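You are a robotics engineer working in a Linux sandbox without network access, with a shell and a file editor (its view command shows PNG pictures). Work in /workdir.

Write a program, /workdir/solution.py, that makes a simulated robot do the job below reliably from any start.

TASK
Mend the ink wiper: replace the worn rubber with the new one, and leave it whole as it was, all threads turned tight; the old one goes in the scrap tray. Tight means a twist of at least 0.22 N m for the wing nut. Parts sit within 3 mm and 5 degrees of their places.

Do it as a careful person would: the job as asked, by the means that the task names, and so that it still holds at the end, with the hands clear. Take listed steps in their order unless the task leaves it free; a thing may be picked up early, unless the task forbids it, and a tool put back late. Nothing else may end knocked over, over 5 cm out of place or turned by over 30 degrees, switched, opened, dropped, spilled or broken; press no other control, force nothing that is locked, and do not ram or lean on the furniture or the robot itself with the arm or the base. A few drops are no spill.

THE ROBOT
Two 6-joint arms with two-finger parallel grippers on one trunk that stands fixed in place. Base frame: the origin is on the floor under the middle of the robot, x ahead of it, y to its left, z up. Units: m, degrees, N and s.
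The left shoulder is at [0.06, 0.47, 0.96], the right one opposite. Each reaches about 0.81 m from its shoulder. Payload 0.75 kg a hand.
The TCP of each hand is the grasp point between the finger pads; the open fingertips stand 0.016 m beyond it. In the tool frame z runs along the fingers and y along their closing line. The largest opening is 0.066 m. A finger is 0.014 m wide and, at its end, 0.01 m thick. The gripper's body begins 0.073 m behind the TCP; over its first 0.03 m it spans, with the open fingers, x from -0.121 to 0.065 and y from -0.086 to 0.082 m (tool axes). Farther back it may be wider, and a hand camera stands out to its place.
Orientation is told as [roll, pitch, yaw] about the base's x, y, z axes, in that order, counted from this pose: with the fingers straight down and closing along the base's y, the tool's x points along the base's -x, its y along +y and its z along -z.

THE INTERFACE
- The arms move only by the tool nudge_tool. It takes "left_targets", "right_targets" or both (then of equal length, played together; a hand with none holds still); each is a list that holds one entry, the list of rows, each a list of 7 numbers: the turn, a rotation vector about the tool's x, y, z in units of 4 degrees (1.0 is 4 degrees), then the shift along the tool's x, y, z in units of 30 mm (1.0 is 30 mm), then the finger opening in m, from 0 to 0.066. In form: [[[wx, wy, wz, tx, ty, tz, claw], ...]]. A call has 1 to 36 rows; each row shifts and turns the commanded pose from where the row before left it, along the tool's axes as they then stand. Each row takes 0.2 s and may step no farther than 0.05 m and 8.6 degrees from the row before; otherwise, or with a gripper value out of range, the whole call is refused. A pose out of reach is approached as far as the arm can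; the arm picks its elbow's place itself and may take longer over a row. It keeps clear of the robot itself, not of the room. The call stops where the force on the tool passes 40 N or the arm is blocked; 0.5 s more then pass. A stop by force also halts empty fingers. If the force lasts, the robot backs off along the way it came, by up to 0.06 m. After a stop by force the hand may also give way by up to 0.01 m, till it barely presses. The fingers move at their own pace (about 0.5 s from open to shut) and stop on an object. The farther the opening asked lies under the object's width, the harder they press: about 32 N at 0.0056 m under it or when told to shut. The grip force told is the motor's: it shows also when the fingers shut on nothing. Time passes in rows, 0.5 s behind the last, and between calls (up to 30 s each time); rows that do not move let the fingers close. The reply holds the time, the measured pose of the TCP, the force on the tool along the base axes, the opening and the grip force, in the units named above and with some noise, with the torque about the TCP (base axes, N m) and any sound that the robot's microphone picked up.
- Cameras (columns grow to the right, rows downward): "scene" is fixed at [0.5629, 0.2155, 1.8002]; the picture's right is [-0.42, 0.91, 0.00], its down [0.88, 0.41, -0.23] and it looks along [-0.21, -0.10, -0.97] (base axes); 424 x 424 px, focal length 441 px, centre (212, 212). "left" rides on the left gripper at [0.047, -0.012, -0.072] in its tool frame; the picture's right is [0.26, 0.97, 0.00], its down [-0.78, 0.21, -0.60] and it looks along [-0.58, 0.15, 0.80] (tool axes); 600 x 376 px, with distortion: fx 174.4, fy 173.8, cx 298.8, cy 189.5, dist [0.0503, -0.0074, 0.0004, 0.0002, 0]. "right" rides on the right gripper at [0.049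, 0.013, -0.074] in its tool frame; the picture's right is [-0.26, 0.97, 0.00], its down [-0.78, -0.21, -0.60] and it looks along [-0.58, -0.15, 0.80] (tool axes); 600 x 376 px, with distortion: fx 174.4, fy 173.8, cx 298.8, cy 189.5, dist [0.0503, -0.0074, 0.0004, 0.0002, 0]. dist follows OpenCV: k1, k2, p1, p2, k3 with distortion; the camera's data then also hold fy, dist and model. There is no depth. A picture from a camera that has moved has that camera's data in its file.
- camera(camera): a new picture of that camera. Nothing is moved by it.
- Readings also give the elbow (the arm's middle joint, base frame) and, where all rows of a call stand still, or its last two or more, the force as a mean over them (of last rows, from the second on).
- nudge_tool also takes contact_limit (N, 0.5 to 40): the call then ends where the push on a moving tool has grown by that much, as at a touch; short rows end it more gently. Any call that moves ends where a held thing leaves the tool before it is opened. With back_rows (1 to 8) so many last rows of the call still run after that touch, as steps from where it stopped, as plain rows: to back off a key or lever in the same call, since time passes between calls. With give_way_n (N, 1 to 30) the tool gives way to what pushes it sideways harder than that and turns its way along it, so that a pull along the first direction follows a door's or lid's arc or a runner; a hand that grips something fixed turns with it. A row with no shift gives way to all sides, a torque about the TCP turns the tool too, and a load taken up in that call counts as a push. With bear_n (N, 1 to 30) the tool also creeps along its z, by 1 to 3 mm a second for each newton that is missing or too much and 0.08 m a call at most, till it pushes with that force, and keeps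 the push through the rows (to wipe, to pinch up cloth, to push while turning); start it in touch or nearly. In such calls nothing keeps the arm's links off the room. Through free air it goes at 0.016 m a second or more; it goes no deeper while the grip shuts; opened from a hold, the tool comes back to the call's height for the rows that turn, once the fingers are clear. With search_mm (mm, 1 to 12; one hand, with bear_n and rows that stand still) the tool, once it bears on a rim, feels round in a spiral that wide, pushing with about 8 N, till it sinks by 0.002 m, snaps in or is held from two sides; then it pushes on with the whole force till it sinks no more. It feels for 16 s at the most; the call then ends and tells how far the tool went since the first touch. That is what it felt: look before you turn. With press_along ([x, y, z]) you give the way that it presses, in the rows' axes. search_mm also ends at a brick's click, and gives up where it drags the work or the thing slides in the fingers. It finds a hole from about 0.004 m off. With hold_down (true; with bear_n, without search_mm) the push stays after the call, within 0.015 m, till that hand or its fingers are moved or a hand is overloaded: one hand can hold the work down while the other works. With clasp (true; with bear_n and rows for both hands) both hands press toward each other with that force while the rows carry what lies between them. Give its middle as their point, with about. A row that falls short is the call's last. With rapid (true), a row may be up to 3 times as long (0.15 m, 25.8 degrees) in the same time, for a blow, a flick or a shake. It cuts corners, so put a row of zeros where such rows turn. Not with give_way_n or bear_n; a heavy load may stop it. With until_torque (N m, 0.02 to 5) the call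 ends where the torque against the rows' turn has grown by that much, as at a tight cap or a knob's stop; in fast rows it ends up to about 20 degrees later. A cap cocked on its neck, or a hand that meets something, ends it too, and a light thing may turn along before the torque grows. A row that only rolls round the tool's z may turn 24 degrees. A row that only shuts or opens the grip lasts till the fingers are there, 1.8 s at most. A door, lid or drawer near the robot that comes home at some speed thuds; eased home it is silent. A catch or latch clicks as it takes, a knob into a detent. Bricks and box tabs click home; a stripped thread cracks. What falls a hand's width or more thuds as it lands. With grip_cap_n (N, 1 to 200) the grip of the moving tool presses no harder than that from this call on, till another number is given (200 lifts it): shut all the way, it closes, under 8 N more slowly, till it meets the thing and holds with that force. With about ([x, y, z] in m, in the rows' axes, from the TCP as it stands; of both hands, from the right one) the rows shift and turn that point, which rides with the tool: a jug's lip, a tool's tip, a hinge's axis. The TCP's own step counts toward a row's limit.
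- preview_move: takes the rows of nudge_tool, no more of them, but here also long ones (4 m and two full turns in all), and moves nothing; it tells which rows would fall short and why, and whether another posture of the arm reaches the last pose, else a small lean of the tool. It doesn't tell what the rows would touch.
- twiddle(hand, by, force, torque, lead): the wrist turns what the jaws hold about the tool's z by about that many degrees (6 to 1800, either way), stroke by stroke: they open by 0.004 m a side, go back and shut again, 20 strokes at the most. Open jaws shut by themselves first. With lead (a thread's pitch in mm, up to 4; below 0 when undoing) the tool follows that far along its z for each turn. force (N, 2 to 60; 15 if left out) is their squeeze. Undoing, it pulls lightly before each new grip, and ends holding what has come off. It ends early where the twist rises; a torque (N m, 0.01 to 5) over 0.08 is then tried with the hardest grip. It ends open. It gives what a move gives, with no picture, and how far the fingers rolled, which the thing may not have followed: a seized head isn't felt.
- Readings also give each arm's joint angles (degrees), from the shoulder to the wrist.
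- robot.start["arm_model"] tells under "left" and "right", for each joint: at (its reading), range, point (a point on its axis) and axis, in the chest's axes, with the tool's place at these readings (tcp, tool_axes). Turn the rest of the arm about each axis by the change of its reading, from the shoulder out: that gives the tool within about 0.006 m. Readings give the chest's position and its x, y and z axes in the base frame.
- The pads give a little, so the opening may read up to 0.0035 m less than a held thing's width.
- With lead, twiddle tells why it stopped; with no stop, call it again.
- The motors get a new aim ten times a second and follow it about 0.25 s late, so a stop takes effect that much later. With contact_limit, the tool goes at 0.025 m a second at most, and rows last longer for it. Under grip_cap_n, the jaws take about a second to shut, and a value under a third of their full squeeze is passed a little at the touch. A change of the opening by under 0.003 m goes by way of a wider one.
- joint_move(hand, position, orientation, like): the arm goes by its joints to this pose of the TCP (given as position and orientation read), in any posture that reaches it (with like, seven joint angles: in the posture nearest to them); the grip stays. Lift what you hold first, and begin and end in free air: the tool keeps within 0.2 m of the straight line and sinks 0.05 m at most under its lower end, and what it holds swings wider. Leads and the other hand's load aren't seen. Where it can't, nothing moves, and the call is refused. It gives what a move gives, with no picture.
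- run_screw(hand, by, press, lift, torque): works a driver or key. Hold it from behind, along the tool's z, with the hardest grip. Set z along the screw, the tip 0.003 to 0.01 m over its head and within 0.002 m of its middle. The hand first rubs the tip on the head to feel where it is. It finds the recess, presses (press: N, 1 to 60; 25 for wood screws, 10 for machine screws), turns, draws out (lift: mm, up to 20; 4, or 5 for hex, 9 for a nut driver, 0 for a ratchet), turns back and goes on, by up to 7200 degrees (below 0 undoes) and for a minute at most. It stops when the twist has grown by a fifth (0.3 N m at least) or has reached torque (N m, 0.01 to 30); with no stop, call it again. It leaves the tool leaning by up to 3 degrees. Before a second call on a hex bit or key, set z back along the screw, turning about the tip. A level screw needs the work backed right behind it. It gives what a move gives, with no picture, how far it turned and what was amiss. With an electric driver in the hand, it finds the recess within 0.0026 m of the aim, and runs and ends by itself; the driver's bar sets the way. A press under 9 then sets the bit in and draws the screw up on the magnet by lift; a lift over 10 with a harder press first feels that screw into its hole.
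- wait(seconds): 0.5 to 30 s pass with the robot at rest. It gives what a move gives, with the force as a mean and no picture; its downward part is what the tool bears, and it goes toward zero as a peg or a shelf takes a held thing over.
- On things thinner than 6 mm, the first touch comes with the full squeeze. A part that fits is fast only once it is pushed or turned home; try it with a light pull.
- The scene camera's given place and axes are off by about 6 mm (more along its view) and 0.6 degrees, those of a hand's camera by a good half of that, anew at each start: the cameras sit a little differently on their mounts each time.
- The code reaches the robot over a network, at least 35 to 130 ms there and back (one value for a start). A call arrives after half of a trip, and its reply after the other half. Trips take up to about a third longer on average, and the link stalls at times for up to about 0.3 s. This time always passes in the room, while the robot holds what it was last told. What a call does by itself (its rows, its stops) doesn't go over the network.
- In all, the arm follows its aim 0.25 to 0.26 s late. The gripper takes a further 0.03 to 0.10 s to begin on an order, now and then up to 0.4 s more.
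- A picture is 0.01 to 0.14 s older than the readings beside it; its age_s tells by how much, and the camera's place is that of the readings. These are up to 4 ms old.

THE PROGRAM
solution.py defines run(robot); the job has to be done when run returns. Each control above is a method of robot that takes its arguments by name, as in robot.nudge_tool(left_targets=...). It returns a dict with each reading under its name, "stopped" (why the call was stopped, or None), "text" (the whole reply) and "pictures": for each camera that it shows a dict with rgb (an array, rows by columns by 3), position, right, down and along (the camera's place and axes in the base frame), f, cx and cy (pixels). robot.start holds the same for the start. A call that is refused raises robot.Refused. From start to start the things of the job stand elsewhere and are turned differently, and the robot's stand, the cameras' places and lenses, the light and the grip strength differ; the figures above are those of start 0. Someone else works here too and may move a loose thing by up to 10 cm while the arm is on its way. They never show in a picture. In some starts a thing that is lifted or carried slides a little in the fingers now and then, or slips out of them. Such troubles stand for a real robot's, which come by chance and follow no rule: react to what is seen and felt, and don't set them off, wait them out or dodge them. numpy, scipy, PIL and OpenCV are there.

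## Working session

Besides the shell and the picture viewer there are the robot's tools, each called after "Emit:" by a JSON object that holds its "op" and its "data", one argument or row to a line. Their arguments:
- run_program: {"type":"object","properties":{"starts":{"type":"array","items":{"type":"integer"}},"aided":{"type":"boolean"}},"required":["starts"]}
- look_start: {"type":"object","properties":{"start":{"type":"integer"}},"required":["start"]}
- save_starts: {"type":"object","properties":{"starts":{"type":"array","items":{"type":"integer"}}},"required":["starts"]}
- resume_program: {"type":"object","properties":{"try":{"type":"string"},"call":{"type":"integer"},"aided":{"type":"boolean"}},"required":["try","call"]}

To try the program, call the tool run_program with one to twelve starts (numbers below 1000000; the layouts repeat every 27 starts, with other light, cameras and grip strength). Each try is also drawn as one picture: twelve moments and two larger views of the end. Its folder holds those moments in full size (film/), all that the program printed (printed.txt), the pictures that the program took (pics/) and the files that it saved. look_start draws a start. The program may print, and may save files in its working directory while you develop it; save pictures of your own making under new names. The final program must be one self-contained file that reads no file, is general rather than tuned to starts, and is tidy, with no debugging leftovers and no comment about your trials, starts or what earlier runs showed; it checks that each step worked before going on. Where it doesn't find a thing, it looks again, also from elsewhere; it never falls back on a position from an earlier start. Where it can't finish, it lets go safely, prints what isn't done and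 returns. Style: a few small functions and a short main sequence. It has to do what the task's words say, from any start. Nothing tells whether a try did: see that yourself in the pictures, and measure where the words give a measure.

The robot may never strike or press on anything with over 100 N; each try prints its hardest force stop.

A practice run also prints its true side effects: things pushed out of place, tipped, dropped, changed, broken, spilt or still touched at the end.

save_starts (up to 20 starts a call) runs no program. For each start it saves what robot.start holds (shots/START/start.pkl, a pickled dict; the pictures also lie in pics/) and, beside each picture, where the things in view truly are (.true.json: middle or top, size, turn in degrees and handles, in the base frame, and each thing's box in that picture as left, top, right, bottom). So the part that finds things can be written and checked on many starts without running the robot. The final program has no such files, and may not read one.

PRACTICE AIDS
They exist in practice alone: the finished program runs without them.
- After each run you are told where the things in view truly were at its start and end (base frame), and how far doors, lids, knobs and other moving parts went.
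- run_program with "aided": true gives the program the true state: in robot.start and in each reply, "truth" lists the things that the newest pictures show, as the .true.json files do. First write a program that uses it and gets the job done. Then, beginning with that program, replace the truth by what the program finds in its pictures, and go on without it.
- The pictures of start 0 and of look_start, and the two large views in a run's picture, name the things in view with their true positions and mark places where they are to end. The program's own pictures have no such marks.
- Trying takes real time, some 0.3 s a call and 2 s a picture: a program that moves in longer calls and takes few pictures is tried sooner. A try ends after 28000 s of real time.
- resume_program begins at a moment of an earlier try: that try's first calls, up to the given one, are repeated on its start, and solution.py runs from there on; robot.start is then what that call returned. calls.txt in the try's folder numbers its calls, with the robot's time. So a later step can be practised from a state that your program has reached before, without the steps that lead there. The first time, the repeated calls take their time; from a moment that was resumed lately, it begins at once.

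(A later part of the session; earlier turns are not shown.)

```bash
cd /workdir/dev; cat p2b_fingers.py p2c_nut.py p3_arm.py
```

```text
# ---------------------------------------------------------------- the fingers in the hand's own pictures
# Points of one finger in the tool frame, in mm, with y counted from its pad.

FINGER_EDGES = [((-.8, 0, 16), (6.8, 0, 16), (0, 0, 1), 8),  # from, to, outward, samples
                ((-2.8, .2, 13.7), (-22.4, 5.5, -41.5), (-1, 0, 0), 24),
                ((8.4, 2.8, 13.8), (13.5, 13.9, -11.5), (1, 0, 0), 14)]
FINGER_HULLS = [[(-2.5, 0, 16.5), (8.5, 0, 16.5), (8.5, 2.5, 16.5), (14, 15, -11), (-23, 5, -42), (-23, 20, -42),
                 (15, 0, -30), (15, 20, -30)],
                [(x, y, z) for y in (14, 46) for x, z in ((5, -12), (14, -16), (18, -23), (19, -31), (-23, -45))],
                [(x, y, z) for y in (0, 46) for x, z in ((15, -30), (-23, -42), (-23, -75), (15, -58))]]


def both_fingers(points, width):
    points = np.asarray(points) / 1000 + (0, .508 * width - .0001, 0)
    return points, points * (1, -1, 1)


def finger_edges(view, width):
    """Outline points of the fingers, their pixels, and the outward directions there (view in the tool frame)."""
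    line = np.vstack([np.linspace(a, b, n) for a, b, _, n in FINGER_EDGES])
    ways = np.vstack([np.tile(np.subtract(b, a), (n, 1)) for a, b, _, n in FINGER_EDGES])
    outward = np.vstack([np.tile(out, (n, 1)) for _, _, out, n in FINGER_EDGES * 2])
    points = np.vstack(both_fingers(line, width))
    pixels, normals = across(view, points, unit(np.vstack([ways, ways * (1, -1, 1)])))
    sense = np.sign(((view.pixels(points + 1e-4 * outward) - pixels) * normals).sum(1, keepdims=True))
    return points, pixels, normals * sense


def find_mount(shots, told):
    """The camera's true pose on the hand, from (view, finger opening) pairs; and the share of edges met."""
    offsets = np.stack(np.meshgrid(*[np.arange(-.0135, .014, .0015)] * 3), -1).reshape(-1, 1, 3)
    score = 0
    for view, width in shots:
        view.pose = told
        points, _, normals = finger_edges(view, width)
        level, pixels = np.log(cv2.GaussianBlur(view.rgb.max(2), (0, 0), 1.5) + 20), view.pixels(points - offsets)
        score += np.minimum(sample(level, pixels + 3 * normals) - sample(level, pixels - 3 * normals), .5).sum(1)
    guess, x = shift(*offsets[score.argmax(), 0]) @ told, np.zeros(6)
    for reach in (5, 4, 3, 2, 2):
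        marks, met = [], []
        for view, width in shots:
            view.pose = guess @ twist(x)
            points, pixels, normals = finger_edges(view, width)
            offset, seen = snap(view, pixels, normals, np.full((len(points), 3), 70.), reach)
            pixels += normals * offset[:, None]
            marks.append((view, points, pixels, normals))
            met.extend(seen & (sample(view.rgb, pixels - 2.5 * normals).max(1) < 120))
        x, miss, _ = settle(lambda v: np.concatenate([((w.pixels(apply(w.pose @ inv(guess @ twist(v)), p)) - q) * n).sum(1)
                                                      for w, p, q, n in marks]),
                            np.repeat([.004, .006], 3), 4. * np.array(met), reach / 4, x)
    return guess @ twist(x), np.mean(np.array(met) & (np.abs(miss) < .7))


def mask_fingers(view, tool, width):
    for hull in FINGER_HULLS:
        for points in both_fingers(hull, width):
            cv2.fillConvexPoly(view.clear, cv2.convexHull(view.pixels(apply(tool, points)).round().astype(np.int32)), 0)
# ---------------------------------------------------------------- a wing nut, by its outline
# Its origin is under the hub, and its x runs along the wings.

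WING = np.array([(r, y, z) for r, z in ((4, 4.5), (7, 8), (11, 20), (16, 18.7), (16, 12), (13.6, 7.7))
                 for y in (-1.5, 1.5)]) / 1000
NUT_HULLS = [np.vstack([RING * .0073 + (0, 0, z) for z in (.0016, .0092)]), WING, WING * (-1, 1, 1)]
NUT_HOLE = RING * .0024 + (0, 0, .008)


def grid(shape):
    return np.mgrid[:shape[0], :shape[1]][::-1].reshape(2, -1).T


def brass(view, pose, reach, others):
    """Around a place: the corner pixel, and +1 where brass shows, -1 where not, 0 where that cannot be told."""
    around = view.pixels(apply(pose, np.vstack([RING * (reach + .024) + (0, 0, z) for z in (-.004, .028)])))
    low = np.clip(around.min(0), 0, np.subtract(view.clear.shape[::-1], 8)).astype(int)
    high = np.clip(around.max(0), low + 8, view.clear.shape[::-1]).astype(int)
    window = np.s_[low[1]:high[1], low[0]:high[0]]
    r, g, b = np.moveaxis(view.rgb[window], -1, 0)
    yellow = np.log((np.minimum(r, g) + 100) / (b + 100))
    behind = cast(others, view.pose[:3, 3], view.rays(grid(r.shape) + low))[1].reshape(*r.shape, 3)
    wood, orange = (cv2.dilate(1. * (behind[..., 0] > k * behind[..., 2]), np.ones((5, 5))) > 0 for k in (1.5, 4))
    plain, votes = (view.clear[window] > 0) & ~orange, np.zeros(r.shape, np.float32)
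    peak = np.sort(yellow * plain, None)[-int(min(nut_area(view, pose), r.size) / 2)]
    for region, usual in ((plain & ~wood, 0), (plain & wood, .2)):
        ground = np.percentile(yellow[region], 40) if region.sum() > 200 else usual
        strength = (yellow[region] - ground) / np.clip(peak - ground, .16, .45)
        votes[region] = np.clip((strength - .5) / .3, np.where(g[region] > 245, -.3, -1), 1)
    return low, votes


def nut_outline(view, pose, low, shape, zoom=1):
    image = np.zeros(shape, np.uint8)
    for hull, ink in (*((h, 1) for h in NUT_HULLS), (NUT_HOLE, 0)):
        corners = ((view.pixels(apply(pose, hull)) - low + .5) * zoom - .5) * 16
        cv2.fillConvexPoly(image, cv2.convexHull(corners.round().astype(np.int32)), ink, shift=4)
    return image


def nut_area(view, pose):
    return max(nut_outline(view, pose, view.pixels(pose[:3, 3]) - 60, (484, 484), 4).sum() / 16, 2)


def fit_nut(view, guess, reach, swing, others, free=(0, 1, 5)):
    """Slide and turn a nut on its plane, then trim the free parts of its pose; share tells how well it matches."""
    low, votes = brass(view, guess, reach, others)
    spots = np.vstack([view.on_plane(grid(votes.shape) + low, guess), np.zeros(3)])
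    spots = spots[np.hypot(*spots[:, :2].T) <= reach]
    pixels, (top, start) = view.pixels(apply(guess, spots)) - low, (-np.inf, guess)
    for degrees in np.arange(-swing, swing + 1, 10):
        outline = nut_outline(view, guess @ turn('z', degrees), view.pixels(guess[:3, 3]) - 60, (121, 121))
        score = sample(cv2.filter2D(votes, -1, outline.astype(np.float32), borderType=cv2.BORDER_CONSTANT), pixels)
        if score.max() > top:
            top, start = score.max(), guess @ shift(*spots[score.argmax()]) @ turn('z', degrees)
    fine = cv2.resize(votes, None, fx=4, fy=4)

    def overlap(v):
        return (fine * nut_outline(view, start @ twist(v), low, fine.shape, 4)).sum() / 16

    x, steps = np.zeros(6), np.diag([.001] * 3 + [.08] * 3)[list(free)]
    top = overlap(x)
    for size in (2, 2, 1, 1, 1, .5, .5, .25, .25, .12, .12):
        for step in np.vstack([steps, -steps]) * size:
            if (value := overlap(x + step)) > top:
                top, x = value, x + step
    return Fit(start @ twist(x), top / nut_area(view, start @ twist(x)), top, None)
# ---------------------------------------------------------------- the arms

OPEN = .066
JOINTS = [0, 1, 3, 4, 5, 6]
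NIMBLE = [0, 4, 5]  # the joints with little play: base, wrist pitch and roll
PLAY = np.radians([.1, .7, .3, .1, .2, .15])  # how far a command must lead each joint before it moves
STIFFNESS = np.array([43, 265, 227, 10, 37, 10])  # N m per radian
HANG = np.array([0, 10.5, 5.5, 0, 0, 0])  # each joint hangs under its command as if the tool bore so many N
WRIST, TIP = .2, .016  # from the wrist to the TCP, and on to the fingertips
SPAN, REACH = .606, .59  # from the shoulder to the wrist: stretched out, and as far as is used
ROLL = 166
KEEP_OUT = ((.09, .255), (WRIST, .232))  # for the hand's body and the wrist: how far behind the TCP, and the least x
FRICTION, TOUCH = 3, 7.5  # N: what the joints' friction reads as, and the reading that means a touch
CRUISE = BENCH + .085


class Arm:
    """One arm with its camera: kinematics, latest readings, and moves that take up the play of the joints."""

    def __init__(self, robot, side):
        self.robot, self.side = robot, side
        model = robot.start['arm_model'][side]
        chest = frame(np.transpose(robot.start['chest axes']), robot.start['chest position'])
        self.tool = chest @ frame(Rotation.from_matrix(np.transpose(model['tool_axes'])).as_matrix(), model['tcp'])
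        axes = unit(np.array(model['axis'])[JOINTS] @ chest[:3, :3].T)
        self.signs = np.where([1, 0, 0, 0, 0, 1], np.sign(axes[:, 2]), 1)  # base and roll count anticlockwise
        self.axes, self.zero = axes * self.signs[:, None], np.radians(model['at'])[JOINTS] * self.signs
        self.points = apply(chest, np.array(model['point'])[JOINTS])
        self.axes[5], self.points[5] = -self.tool[:3, 2], self.tool[:3, 3]  # so that its rows are pure rolls
        self.shoulder = self.points[1]
        self.skew, self.offset = np.eye(3), np.zeros(3)  # from the pose as read to the true one
        self.bias = np.zeros(6)  # how much more each joint has lately been found to hang
        self.opening, self.anchored, self.calibrated, self.adrift = OPEN, False, False, True
        self.held, self.hold = None, None  # what the fingers hold, and its pose in the tool frame
        self.snags = []  # poses at which the present step has gone wrong
        self.note(robot.start)
        self.command = self.q + self.sag(self.q)
        self.mount = inv(self.pose) @ View(robot.start['pictures'][side]).pose

    def forward(self, q):
        """The tool's pose as read at these joint angles, and its Jacobian."""
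        T, lines = np.eye(4), []
        for point, axis, change in zip(self.points, self.axes, q - self.zero):
            lines.append((apply(T, point), T[:3, :3] @ axis))
            T = T @ shift(*point) @ twist(np.r_[0, 0, 0, axis * change]) @ shift(*-point)
        T = T @ self.tool
        points, axes = np.swapaxes(lines, 0, 1)
        return T, np.c_[np.cross(axes, T[:3, 3] - points), axes].T

    def solve(self, pose, q):
        """The joint angles for a true pose, found from q on."""
        read = frame(self.skew.T @ pose[:3, :3], pose[:3, 3] - self.offset)
        for _ in range(40):
            T, jacobian = self.forward(q)
            miss = np.r_[read[:3, 3] - T[:3, 3], rotvec(read @ inv(T))]
            if np.abs(miss).max() < 1e-5:
                return q
            step = np.linalg.solve(jacobian.T @ jacobian + 1e-6 * np.eye(6), jacobian.T @ miss)
            q = q + step * min(1, .3 / np.abs(step).max())
        raise Trouble(f'the {self.side} arm cannot reach {pose[:3, 3].round(2)}')

    def wrist(self, poses):
        """From the shoulder to the wrist, for true poses of the tool."""
        return poses[..., :3, 3] - self.offset - WRIST * poses[..., :3, 2] @ self.skew - self.shoulder

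    def forearm(self, poses):
        """The forearm's direction in the tool's axes, and the distance from the shoulder to the wrist."""
        wrist = self.wrist(poses)
        length = np.linalg.norm(wrist, axis=-1, keepdims=True)
        dip = np.arccos(np.minimum(length / SPAN, 1)) - np.arcsin(wrist[..., 2:] / length)
        way = np.concatenate([unit(wrist[..., :2]) * np.cos(dip), -np.sin(dip)], -1) @ self.skew.T
        return (way[..., None] * poses[..., :3, :3]).sum(-2), length[..., 0]

    def roll_for(self, poses):
        """About what the last joint reads at these poses; at 0 the camera is on the shoulder's side."""
        way = self.forearm(poses)[0]
        return np.degrees(np.arctan2(-way[..., 1], -way[..., 0]))

    def rolled(self, pose, roll):
        return pose @ turn('z', self.roll_for(pose) - roll)

    def room(self, poses):
        """How much nearer to the robot's trunk the hand could come."""
        x, lean = poses[..., 0, 3] - self.offset[0], poses[..., :3, 2] @ self.skew[:, 0]
        return np.min([x - behind * lean - least for behind, least in KEEP_OUT], 0)

    def effort(self, poses):
        """0 at poses where the arm works with ease, more near its limits, and infinite where it should not go."""
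        (way, length), roll, room = self.forearm(shift(z=.03) @ poses), np.abs(self.roll_for(poses)), self.room(poses)
        effort = np.maximum(length - .56, 0) * 40 + np.maximum(roll - 130, 0) / 60 + np.maximum(.03 - room, 0) * 40
        for snag in self.snags:
            distance = np.linalg.norm(poses[..., :2, 3] - snag[:2, 3], axis=-1)
            effort = effort + .3 * (distance < .05) + ((distance < .012) & (poses[..., :3, 0] @ snag[:3, 0] > .97))
        return np.where((length < REACH) & (way[..., 2] < .94) & (roll < ROLL) & (room > 0), effort, np.inf)

    def toward(self, pose, height):
        """The pose at this height over another, drawn in or out as far as the arm's reach asks."""
        pose = shift(max(-self.room(pose), 0), 0, height - pose[2, 3]) @ pose
        wrist = self.wrist(pose)
        excess = np.linalg.norm(wrist[:2]) - np.sqrt((REACH + .006) ** 2 - wrist[2] ** 2)
        return shift(*-unit(wrist[:2]) * max(excess, 0)) @ pose

    @property
    def aside(self):
        return shift(.26, .52 * np.sign(self.shoulder[1]), 1.02) @ turn('z', 20 * np.sign(self.shoulder[1])) @ DOWN

    @property
    def pose(self):
        return frame(self.skew @ self.read[:3, :3], self.read[:3, 3] + self.offset)

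    @property
    def load(self):
        return self.held.weight if self.held else 0

    @property
    def push(self):
        return self.reply[self.side + '_wrist_force'][2] + self.load

    @property
    def roll(self):
        return np.degrees(self.q[5])

    def anchor(self, seen, known):
        """Correct the readings so that a thing seen at one pose comes to lie at the other."""
        true = known @ inv(seen) @ self.pose
        self.skew, self.offset = true[:3, :3] @ self.read[:3, :3].T, true[:3, 3] - self.read[:3, 3]

    def sag(self, q, push=0):
        """How far the command must lead the joints to carry the arm and its load, and to push down with this force."""
        return self.forward(q)[1][2] * (HANG + self.load - push) / STIFFNESS + self.bias

    def note(self, reply):
        self.reply, side = reply, self.side
        self.read = shift(*reply[side + '_position']) @ turn('xyz', reply[side + '_orientation']) @ DOWN
        self.width = reply[side + '_width']
        self.q = self.solve(self.pose, np.radians(reply[side + '_joint angles'])[JOINTS] * self.signs)

    def send(self, commands, opening=None, **options):
        """Play a chain of joint commands, one row each; tell whether a torque limit ended it."""
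        self.opening = self.opening if opening is None else opening
        aims = [self.forward(q)[0] for q in [self.command, *commands]]
        steps = [inv(a) @ b for a, b in zip(aims, aims[1:])]
        rows = [[*(np.degrees(rotvec(s)) / 4).tolist(), *(s[:3, 3] / .03).tolist(), float(self.opening)] for s in steps]
        before = self.q
        for first in range(0, len(rows), 36):
            self.note(self.robot.nudge_tool(**{self.side + '_targets': [rows[first:first + 36]]}, **options))
            self.command = commands[first:first + 36][-1]
            if stopped := self.reply['stopped']:
                self.command, self.adrift = self.q, True
                if 'until_torque' not in options:
                    raise Trouble(f'the {self.side} arm was stopped: {stopped}')
                return True
        if self.push < (FRICTION + TOUCH) / 2 and (not self.held.mounted if self.held else self.opening):
            self.learn(before, commands)
        return False

    def learn(self, q, commands):
        """Compare where a free move from q should have left the joints with where it has."""
        for aim in commands - self.sag(self.q):
            q = np.clip(q, aim - PLAY, aim + PLAY)
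        self.bias[1:3] = np.clip(self.bias + .3 * np.clip(q - self.q, -.017, .017), -.02, .02)[1:3]

    def stow(self):
        """Go aside, and there set the command outright: at the start and after a stop it is only roughly known."""
        if self.pose[2, 3] < CRUISE + .02:
            self.go(self.toward(self.pose, CRUISE + .04), pace=.02)
        self.go(self.aside, pace=.04)
        command = self.solve(self.aside, self.q)
        read = self.forward(command)[0]
        rpy = Rotation.from_matrix((read @ inv(DOWN))[:3, :3]).as_euler('xyz', degrees=True)
        self.note(self.robot.joint_move(hand=self.side, position=read[:3, 3].tolist(), orientation=rpy.tolist(),
                                        like=self.reply[self.side + '_joint angles']))
        self.command, self.adrift, self.bias = command, False, np.zeros(6)

    def go(self, target, opening=None, pace=.03):
        """Move in a straight line, rolling the wrist the way that its range allows."""
        first = self.pose
        roll = self.roll + wrap(self.roll_for(first) - self.roll) - self.roll_for(target)
        last = target @ turn('z', -roll)
        count = int(max(gap(first, last) / pace, angle(first, last) / 6, (angle(first, last) + abs(roll)) / 7.5)) + 1
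        q, lead, commands = self.q, np.clip(self.command - self.q - self.sag(self.q), -PLAY, PLAY), []
        for part in np.arange(1, count + 1) / count:
            before, q = q, self.solve(blend(first, last, part) @ turn('z', part * roll), q)
            q[5] = np.clip(q[5], -3, 3)
            lead = np.clip(lead + 4 * (q - before), -PLAY, PLAY)
            commands.append(q + lead + self.sag(q))
        self.send([(self.command + commands[0]) / 2, *commands, commands[-1]], opening)

    def travel(self, target, opening=None, height=CRUISE):
        """Go to a pose by way of a height that clears everything on the bench."""
        if gap(self.pose, shift(*target[:2, 3], self.pose[2, 3])) > .01 or angle(self.pose, target) > 10:
            if self.pose[2, 3] < height - .008:
                self.go(self.toward(self.pose, height), pace=.02)
            if target[2, 3] < height - .008:
                self.go(self.toward(target, height), opening)
        self.go(target, opening)

    def aim(self, goal):
        """The tool's pose that puts what it holds at a level goal, leaning as it does now."""
        held = self.pose @ self.hold
        return goal @ inv(flat(held, held[2, 3])) @ self.pose

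    def miss(self, target):
        """How far the tool is off a pose, in x, y and heading."""
        return np.r_[target[:2, 3] - self.pose[:2, 3], rotvec(target @ inv(self.pose))[2]]

    def steer(self, target, rise=0):
        """One small step: the stiff joints make the rise, and the nimble ones bring the tool over the target."""
        jacobian, sag = self.forward(self.q)[1], self.sag(self.q)
        step = np.linalg.solve(jacobian, [0, 0, rise, 0, 0, 0])
        step[NIMBLE] += np.linalg.solve(jacobian[np.ix_([0, 1, 5], NIMBLE)], self.miss(target))
        way = np.where(step < 0, -1, 1)
        lead = (self.command - self.q - sag) * way
        lead = np.where(np.isin(range(6), NIMBLE), np.clip(lead, -2 * PLAY, 2 * PLAY), lead if rise else 0)
        lead = np.maximum(lead, np.minimum(lead + 5 * np.abs(step), PLAY))
        command = self.q + step + lead * way + sag
        count = int(np.abs(command - self.command).max() / .07) + 1
        self.send([self.command + (command - self.command) * (k + 1) / count for k in range(count)])

    def centre(self, target, within=.0004):
        for _ in range(4):
            if (np.abs(self.miss(target)) < (within, within, 15 * within)).all():
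                break
            self.steer(target)

    def creep(self, target, pace=.003):
        """Rise or sink to a pose in small steps; tell whether the tool came down on something before it."""
        way, lost = np.sign(target[2, 3] - self.pose[2, 3]), 0
        while (left := (target[2, 3] - self.pose[2, 3]) * way) > .0007:
            before, step = self.pose[2, 3], np.clip(left, .0015, pace)
            self.steer(target, step * way)
            lost = max(0, lost + step - 1.5 * (self.pose[2, 3] - before) * way)
            if way < 0 and lost > .002 and self.push > TOUCH:
                return True
            if lost > .02:
                raise Trouble(f'something holds the {self.side} hand back')
        return False

    def alight(self, target, within=.0004):
        """Get to a pose closely from just over it; tell whether the tool was held up well short of it."""
        for _ in range(3):
            if abs(target[2, 3] - self.pose[2, 3]) > .0015 and self.creep(target):
                return self.pose[2, 3] > target[2, 3] + .004
            self.centre(target, within)
        return False

    def press(self, force):
        """Press down with this force from where the tool stands, or with none let it rest there."""
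        self.send([self.q + self.sag(self.q, force and force + FRICTION)] * (2 if force else 1))

    def grip(self, opening):
        """Take all push off the tool, then shut or open the fingers."""
        self.held = None
        self.press(0)
        self.send([self.command], opening)

    def spin(self, roll, opening, pace=22, **options):
        """Set the fingers, then roll the last joint to this angle; tell whether a torque limit ended that."""
        rolls = np.linspace(self.command[5], np.radians(roll), int(abs(roll - self.roll) / (pace - 1)) + 2)
        return self.send([np.r_[self.command[:5], r] for r in rolls], opening, **options)

    def face(self, target, opening):
        """Roll the last joint till the tool is turned like this pose."""
        self.spin(self.roll + self.roll_for(target) - self.roll_for(self.pose), opening)

    def look(self):
        view = View(self.robot.camera(camera=self.side)['pictures'][self.side])
        view.pose = self.pose @ self.mount
        mask_fingers(view, self.pose, self.width)
        return view

    def calibrate(self):
        """Find where the camera sits, by the fingers at three openings."""
        shots = []
        for opening in (.025, .045, OPEN):
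            self.send([self.command] * 2, opening)
            shots.append((self.look(), self.width))
            shots[-1][0].clear[:] = 1
        mount, share = find_mount(shots, self.mount)
        if share > .6:
            self.mount, self.calibrated = mount, True
```

```bash
cd /workdir/dev; cat p4_bench.py p5_plan.py
```

```text
# ---------------------------------------------------------------- grips

Grip = namedtuple('Grip', 'pose width cost')  # the pose is the tool's, in the frame of what it holds
WINGS, AROUND = .0335, .046  # across a nut's wing tips, and the opening that passes round them
SLACK = .012  # how much wider than a thing the fingers open round it


def strip_grip(box, along, lean, flip, cant, rise):
    """A grip across a strip: so far toward the camera's side, leaning that way, and canted sideways."""
    height = .0008 + rise + .005 * abs(np.sin(np.radians(lean))) - extent(box, cant)[1] / 2
    pose = shift(*np.add(*box[:2]) / 2) @ turn('xz', (cant, flip)) @ shift(-along, 0, height) @ turn('y', -lean)
    cost = 20 * abs(along - .01) + abs(lean) / 25 + abs(cant) / 4 + 200 * rise
    return Grip(pose @ DOWN @ shift(-.003, 0, -TIP), extent(box, 0)[0], cost)


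def strip_grips(box, places=(.01, -.005, .025, -.02, .04, -.035, .055, -.05), steepest=35):
    """The grips on a strip, the two plain ones first; each with its canted forms."""
    forms = list(product(sorted(range(-steepest, steepest + 1, 7), key=abs), (0, .003)))
    return [[strip_grip(box, *basic, *form) for form in forms]
            for basic in product(places, (0, 10, 20, 28, -12), (0, 180))]


NUT_GRIPS = [[Grip(shift(z=.015) @ turn('z', flip) @ turn('y', -lean) @ shift(z=.007) @ DOWN, WINGS, lean / 25)]
             for lean in (0, 14, 28) for flip in (90, -90)]
HANDLE_GRIPS = sum(strip_grips(HANDLE[3]._replace(low=(-.09, .031, BED + .001)), (.01, -.005), 14), [])
CLAMPED_GRIPS = sum(strip_grips(placed(BAR, z=BED + THICK)[0], (.01, -.005), 14), [])


def hand_points(opening):
    """Points on the underside of the hand, in the tool frame."""
    rows = (((-2, 8), (0, 2), 16), ((-6, 10), (0, 6), 7), ((-12, 13), (0, 14), -11),
            ((0, 11), (22, 34, 46), -13), ((18, -20), (16, 46), -24))
    finger = [(x, y, z) for xs, ys, z in rows for x in xs for y in ys]
    return np.vstack([*both_fingers(finger, opening), list(product((-.121, .065), (-.086, .086), [-.073]))])


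# ---------------------------------------------------------------- the bench: what lies where, and where there is room

MAP, MAP_HALF, MAP_GRAIN = shift(.5, 0, BENCH), (.32, .6), .002


def footprint(boxes, margin=0):
    """Points all over the ground that a body covers."""
    low, high = np.min([b.low for b in boxes], 0) - margin, np.max([b.high for b in boxes], 0) + margin
    return np.array(list(product(*(np.linspace(a, b, int((b - a) / .01) + 2) for a, b in zip(low[:2], high[:2])), [0])))


def spread(poses, points):
    """The same points in each of many poses."""
    return points @ np.swapaxes(poses[..., :3, :3], -1, -2) + poses[..., None, :3, 3]


def cells(points):
    return np.round((points[..., :2] - MAP[:2, 3] + MAP_HALF) / MAP_GRAIN).astype(np.int32)


def under(image, points):
    """What a map holds under these points."""
    column, row = np.moveaxis(np.clip(cells(points), 0, np.subtract(image.shape[::-1], 1)), -1, 0)
    return image[row, column]


def relief(bodies, margin):
    """A map of the heights of these bodies, each widened by a margin."""
    image = np.full([int(2 * h / MAP_GRAIN + 1.5) for h in MAP_HALF[::-1]], BENCH)
    tops = [apply(pose, list(product((x0 - margin, x1 + margin), (y0 - margin, y1 + margin), [z1])))
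            for boxes, pose in bodies for (x0, y0, _), (x1, y1, z1), *_ in boxes]
    for top in sorted(tops, key=lambda corners: corners[:, 2].max()):
        cv2.fillConvexPoly(image, cv2.convexHull(cells(top)), top[:, 2].max())
    return image


class Part:
    """A thing on the bench; one with a seat belongs there on the handle."""

    def __init__(self, name, boxes, weight=0, seat=None, mounted=False):
        self.name, self.boxes, self.weight, self.seat, self.mounted = name, boxes, weight, seat, mounted
        self.grips = [] if seat is None else NUT_GRIPS if boxes is NUT else strip_grips(boxes[0])
        self.pose, self.tight = None, False


class Bench:
    """All that is known of the things on the bench."""

    def __init__(self):
        self.wiper = Part('wiper', HANDLE, 4)
        self.worn = Part('worn rubber', WORN, .8, shift(z=BED), True)
        self.new = Part('new rubber', NEW, .8, shift(z=BED))
        self.bar = Part('clamp bar', BAR, 1, shift(z=BED + THICK), True)
        self.nuts = [Part('wing nut', NUT, 0, shift(x, 0, SEATED), True) for x in (-STUD, STUD)]
        self.tray, self.board = Part('scrap tray', TRAY), Part('spares board', BOARD)
        self.parts = [self.wiper, self.tray, self.new, self.board, self.worn, self.bar, *self.nuts]
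        self.clutter, self.edge = None, None

    def shape(self, part, *but):
        """A thing's boxes; the wiper's are those of the handle with all that is on it."""
        on_it = [p for p in self.parts if p.mounted and part is self.wiper and p not in but]
        return part.boxes + [box for p in on_it for box in placed(p.boxes, *p.seat[:3, 3])]

    def place(self, part):
        return self.wiper.pose @ part.seat if part.mounted else part.pose

    def bodies(self, *but):
        return [(self.shape(p, *but), p.pose) for p in self.parts if not (p.pose is None or p.mounted or p in but)]

    def seek(self, view, part, reach, swing, grain=.002, height=None):
        """Where a part shows best in a picture, near its last known pose if it has one; and how well."""
        plane = shift(.45, 0, BENCH + .012 * (part is self.new))
        if part.pose is not None:
            plane = flat(part.pose, height or part.pose[2, 3])
        if part.boxes is NUT:
            return fit_nut(view, plane, reach, min(swing, 90), self.bodies(part))[:2]
        pose, match = search(view, self.shape(part), plane, reach, swing, grain)
        return right_way_round(view, pose) if part.boxes is NEW else pose, match

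    def update(self, view, parts):
        """Bring these things' poses up to date from a wide picture; return those that it does not show."""
        missing = []
        for part in parts:
            faint = part is self.board or part.boxes is NUT
            still = 0 if part.pose is None else self.seek(view, part, .016, 4)[1]
            if still < (.25 if faint else .6):
                pose, match = self.seek(view, part, (.24, .5) if part.pose is None else .15, 180, .004)
                if match > max(still + .2, .15 if part is self.board else .35):
                    part.pose = pose
                    part.pose = self.seek(view, part, .008, 4)[0]
                elif still < .3:
                    missing.append(part)
        return missing

    def locate(self, view, part, others, leeway=UNSURE):
        """A thing's exact pose in a near picture, sought first close to where it was and then farther round."""
        best, boxes, least = Fit(part.pose, 0, 0, None), self.shape(part), 20 if leeway is SURE else 40
        heights = [BENCH] if part.seat is None else [part.pose[2, 3], BENCH, BENCH + .008, BENCH + .018, BENCH + .027]
        for (reach, swing), height in product(((.025, 12), (.14, 180)), heights):
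            if part.boxes is NUT:
                fit = fit_nut(view, flat(part.pose, height), reach, 90, others)
                fits = [fit] if np.abs(under(relief(others, 0), apply(fit.pose, RING * .008)) - height).min() < .003 else []
            else:
                found = self.seek(view, part, reach, swing, reach / 70 + .0016, height)[0]
                guesses = [part.pose, found]
                if part.seat is not None:
                    guesses += [found @ turn('x', 16), found @ turn('x', -16)]
                    guesses += leaning(view, boxes, found) if height == BENCH + .018 else []
                fits = [fit_edges(view, boxes, guess, others, leeway) for guess in guesses]
            best = max([best, *fits], key=lambda fit: fit.share * fit.count)
            if best.share > (.45 if part.boxes is NUT else .7 if part.seat is None else .88) and best.count > least:
                return best.pose
        if best.share < (.35 if part.boxes is NUT else .5) or best.count < least:
            raise Trouble(f'the {part.name} is not where it was')
        return best.pose

    def chart(self, view):
        """Mark what is neither bare bench nor a known thing; the things as first found tell how near the bench comes."""
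        rgb, known = plan(view, MAP, MAP_HALF, MAP_GRAIN)
        level = rgb.mean(-1)
        tint = rgb / (level[..., None] + 30)
        odd = np.ptp(tint - np.median(tint[known], 0), axis=-1) > .2
        odd |= level < .6 * cv2.medianBlur(np.clip(level, 0, 255).astype(np.uint8), 41)
        self.clutter = ~known | ((cv2.blur(1. * odd, (5, 5)) > .35) & (relief(self.bodies(), .02) == BENCH))
        self.edge = self.edge or min(apply(p.pose, footprint(p.boxes))[:, 0].min()
                                     for p in (self.wiper, self.tray, self.board) if p.pose is not None)

    def apart(self, part, margin):
        """Whether a part lies off the wiper by this margin."""
        ground = relief([(self.shape(self.wiper, part), self.wiper.pose)], margin)
        return not part.mounted and under(ground, apply(part.pose, footprint(part.boxes))).max() == BENCH

    def scrapped(self):
        """Whether the worn rubber lies within the tray's walls."""
        points = apply(inv(self.tray.pose) @ self.place(self.worn), footprint(WORN))
        return (np.abs(points) < (.117, .057, .02)).all()

    def rests(self, part, poses, margin):
        """Those of these poses at which a part lies level and clear on the bench or the board, set down there."""
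        ground = relief(self.bodies(part), 0)
        ground[self.clutter | (relief(self.bodies(part, self.board), 0) > BENCH)] = np.nan
        base = spread(poses, footprint(part.boxes))[..., 0]
        poses = poses[(base.min(1) > self.edge - .01) & (base.mean(1) > self.edge + max(2 * margin, .008))]
        heights = under(ground, spread(poses, footprint(self.shape(part), margin)))
        poses[:, 2, 3] = heights[:, 0]
        return poses[(np.ptp(heights, axis=1) == 0) & (heights[:, 0] < BENCH + .01)]

    def spots(self, part, margin):
        """Free poses for a part all over the bench."""
        places = np.array([shift(x, y) for x in np.arange(self.edge, .68, .015) for y in np.arange(-.45, .55, .015)])
        middle = shift(*-footprint(part.boxes).mean(0))
        turns = range(0, 180, 45) if part.boxes is NUT else range(0, 360, 15)
        return np.vstack([self.rests(part, places @ turn('z', a) @ middle, margin) for a in turns])

    def hindrances(self, part, margin):
        """The heights that the hand must keep over while it holds a part, with this margin round the other things."""
        nuts = [(NUT, self.wiper.pose @ nut.seat) for nut in self.nuts if margin > .005 and part is not self.wiper]
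        return relief(self.bodies(part) + nuts, margin) - (.004 if margin < .01 else .001)

    def at_wiper(self, part):
        """The same for work on the wiper itself, whose shape is known closely."""
        wiper = relief([(self.shape(self.wiper, part), self.wiper.pose)], .001)
        return np.maximum(relief(self.bodies(part, self.wiper), .005) - .004, np.where(wiper > BENCH, wiper - .001, 0))
# ---------------------------------------------------------------- choosing arms, grips and places

Leg = namedtuple('Leg', 'arm grip goal last')


def holds(arms, poses, grips, heights):
    """What each hold costs, by pose and by (arm, grip); infinite where the hand cannot be."""
    table = np.full((len(poses), len(arms), len(grips)), np.inf)
    for g, grip in enumerate(grips):
        tools = np.reshape(poses, (-1, 4, 4)) @ grip.pose
        efforts = np.transpose([arm.effort(tools) for arm in arms])
        rows = np.flatnonzero(np.isfinite(efforts).any(1))
        points = spread(tools[rows], hand_points(grip.width + SLACK))
        rows = rows[(points[..., 2] > under(heights, points)).all(1)]
        table[rows, :, g] = efforts[rows] + grip.cost / 2
    return table.reshape(len(poses), len(arms) * len(grips))


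def takes(bench, arms, part):
    """For each arm with each grip, what taking a part costs, and the grip's best form; it is canted only toward level."""
    here, forms = bench.place(part), sum(part.grips, [])
    heights = bench.at_wiper(part) if part.mounted else bench.hindrances(part, .003)
    base = apply(here, footprint(part.boxes))[:, 2]
    low = (heights < max(base.mean(), BENCH) - .001) & (relief([(HANDLE, bench.wiper.pose)], .003) == BENCH)
    heights[low] = np.minimum(heights[low], base.min() - .004)
    costs = holds(arms, [here], forms, heights).reshape(len(arms), -1)
    costs[:, [abs((here @ form.pose)[2, 1]) > abs(here[2, 1]) + .02 for form in forms]] = np.inf
    costs = costs.reshape(len(arms) * len(part.grips), -1)
    return costs.min(1), [(arm, grips[k]) for (arm, grips), k in zip(product(arms, part.grips), costs.argmin(1))]


def tray_goals(tray):
    """Poses at which the worn rubber may be let go in the tray, the lowest and most central first."""
    places = sorted(product((0, .012, -.012), (0, .007, -.007), (0, 6, -6), (0, 180)), key=lambda p: np.count_nonzero(p[:3]))
    return [tray @ shift(x, y, z) @ turn('z', a + b) @ shift(*-footprint(WORN).mean(0))
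            for z in (.008, .018, .028) for x, y, a, b in places]


def endings(bench, arms, part, grips):
    """Where a part is to end, and what it costs to bring it there with each arm and grip."""
    if part is bench.worn:
        goals = tray_goals(bench.tray.pose)
        return goals, holds(arms, goals, grips, bench.hindrances(part, .005)) + .02 * np.arange(len(goals))[:, None]
    goals = [bench.wiper.pose @ part.seat @ turn('z', a) for a in ((0, 90) if part.boxes is NUT else (0,))]
    costs = np.array([grip.cost for _ in arms for grip in grips])
    if part.boxes is NUT:
        costs[costs > .3] = np.inf
    return goals, holds(arms, goals, grips, bench.at_wiper(part)) + costs


def next_leg(bench, arms, part, park=False, room=.012):
    """The first leg of a part's cheapest way to its end, by free spots where the grip or the hand must change.

    With park, that leg ends on a spot out of the way. If a hand holds the part, it begins in that grip.
    """
    grips, spots = [forms[0] for forms in part.grips], bench.spots(part, room)
    holder = next((arm for arm in arms if arm.held is part), None)
    if park:
        spots = spots[np.linalg.norm(spots[:, :2, 3] - bench.place(part)[:2, 3], axis=1) > .06]
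    if holder:
        grips += [plain_grip(holder), present_grip(holder)]
        options, first = list(product(arms, grips)), np.full((len(arms), len(grips)), np.inf)
        first[arms.index(holder), -2:] = 15, 0
    else:
        first, options = takes(bench, arms, part)
    goals, ends = endings(bench, arms, part, grips)
    between = np.min([holds(arms, spots, grips, bench.hindrances(part, margin)) + cost
                      for margin, cost in ((.035, 0), (.02, .7), (.008, 2))], 0)
    detour = 2 + 2 * np.linalg.norm(spots[:, :3, 3] - bench.wiper.pose[:3, 3], axis=1) + 40 * (spots[:, 2, 3] - BENCH)
    to_go = ends.min(0)
    for _ in range(3):
        onward = (between + to_go).min(1, initial=np.inf) + detour
        to_go = np.minimum(to_go, (between + onward[:, None]).min(0, initial=np.inf))
    onward = (between + to_go).min(1, initial=np.inf) + detour
    if park:
        ends, onward = ends + np.inf, np.minimum(onward, 15 + detour) + 6 * np.maximum(.22 - np.abs(spots[:, 1, 3]), 0)
    total = np.vstack([ends, between + onward[:, None]]) + first.ravel()
    if not np.isfinite(total.min(initial=np.inf)):
        if room > .004:
            return next_leg(bench, arms, part, park, .004)
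        raise NoWay(f'there is no way to move the {part.name}')
    place, option = np.unravel_index(total.argmin(), total.shape)
    return Leg(*options[option], [*goals, *spots][place], place < len(goals))


def plain_grip(arm):
    """The uncanted grip that is most like the one that an arm has on its part."""
    pose = inv(arm.hold)
    grips = [forms[0] for forms in arm.held.grips] or HANDLE_GRIPS + CLAMPED_GRIPS
    return min(grips, key=lambda grip: gap(grip.pose, pose) + angle(grip.pose, pose) / 900)


def present_grip(arm):
    """The grip that an arm has on its part, set upright and no lower than planned; if it is canted, it costs more."""
    pose, like = inv(arm.hold), plain_grip(arm)
    cant = np.degrees(np.arctan(pose[2, 1] / pose[2, 2]))
    pose = shift(z=max(like.pose[2, 3] - pose[2, 3], 0)) @ pose @ turn('x', -cant)
    return Grip(pose, like.width, like.cost + 8 * (abs(cant) > 4.5))


def nut_effort(arm, nuts):
    """An arm's effort in turning nuts at these poses."""
    tools = shift(z=.025) @ nuts
    tools[..., :3, :3] = (turn('z', -45 * np.sign(arm.shoulder[1])) @ DOWN)[:3, :3]
    return arm.effort(tools)


def station_cost(bench, arms, parts, wipers):
    """How hard it is to work on these parts, the first above all, at these poses of the wiper.

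    Any arm may take a nut or the bar; a rubber is best taken by the arm on the side of where it goes or comes from.
    """
    costs = []
    for part in parts:
        side = {bench.worn: bench.tray, bench.new: bench.new}.get(part)
        hands = [min(arms, key=lambda arm: np.linalg.norm(arm.shoulder - side.pose[:3, 3]))] if side else arms
        if part.boxes is NUT:
            ways = [2 * nut_effort(arm, wipers @ part.seat) for arm in hands]
        else:
            ways = [arm.effort(wipers @ (part.seat @ grip.pose)) + grip.cost
                    for arm in hands for grip, *_ in part.grips if abs(grip.pose[0, 3]) < .02]
        costs.append(np.min(ways, 0))
    return costs[0] + np.minimum(costs[1:], 7).sum(0)


def wiper_leg(bench, arms, cost):
    """The short move of the wiper that is best by this cost of its pose, or None if it lies well enough."""
    wiper, steps, now = bench.wiper, np.arange(-.12, .121, .01), cost(bench.wiper.pose[None])[0]
    if now < 2.5:
        return None
    goals = np.array([shift(x, y) @ wiper.pose @ turn('z', a) for x, y, a in product(steps, steps, range(-56, 57, 8))])
    goals = bench.rests(wiper, goals, .006)
    goals = goals[goals[:, 2, 3] == BENCH]
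    grips = HANDLE_GRIPS + (CLAMPED_GRIPS if all(nut.mounted for nut in bench.nuts) else [])
    first = holds(arms, [wiper.pose], grips, bench.at_wiper(wiper))
    grips = [grips[g] for g in np.argsort(first.reshape(len(arms), -1), axis=1)[:, :12].ravel()]
    total = holds(arms, [wiper.pose], grips, bench.at_wiper(wiper))
    total = total + holds(arms, goals, grips, bench.hindrances(wiper, .005))
    loose = [(part.boxes, part.pose) for part in (bench.new, bench.bar, *bench.nuts) if not part.mounted]
    crowded = under(relief(loose, .03), spread(goals, footprint(bench.shape(wiper)))).max(1) > BENCH
    way = [10 * gap(goal, wiper.pose) + angle(goal, wiper.pose) / 90 for goal in goals]
    total = total / 2 + (cost(goals) + way + 3 * crowded)[:, None]
    if total.min(initial=np.inf) + 2 >= now:
        return None
    place, option = np.unravel_index(total.argmin(), total.shape)
    return Leg(*list(product(arms, grips))[option], goals[place], True)
```

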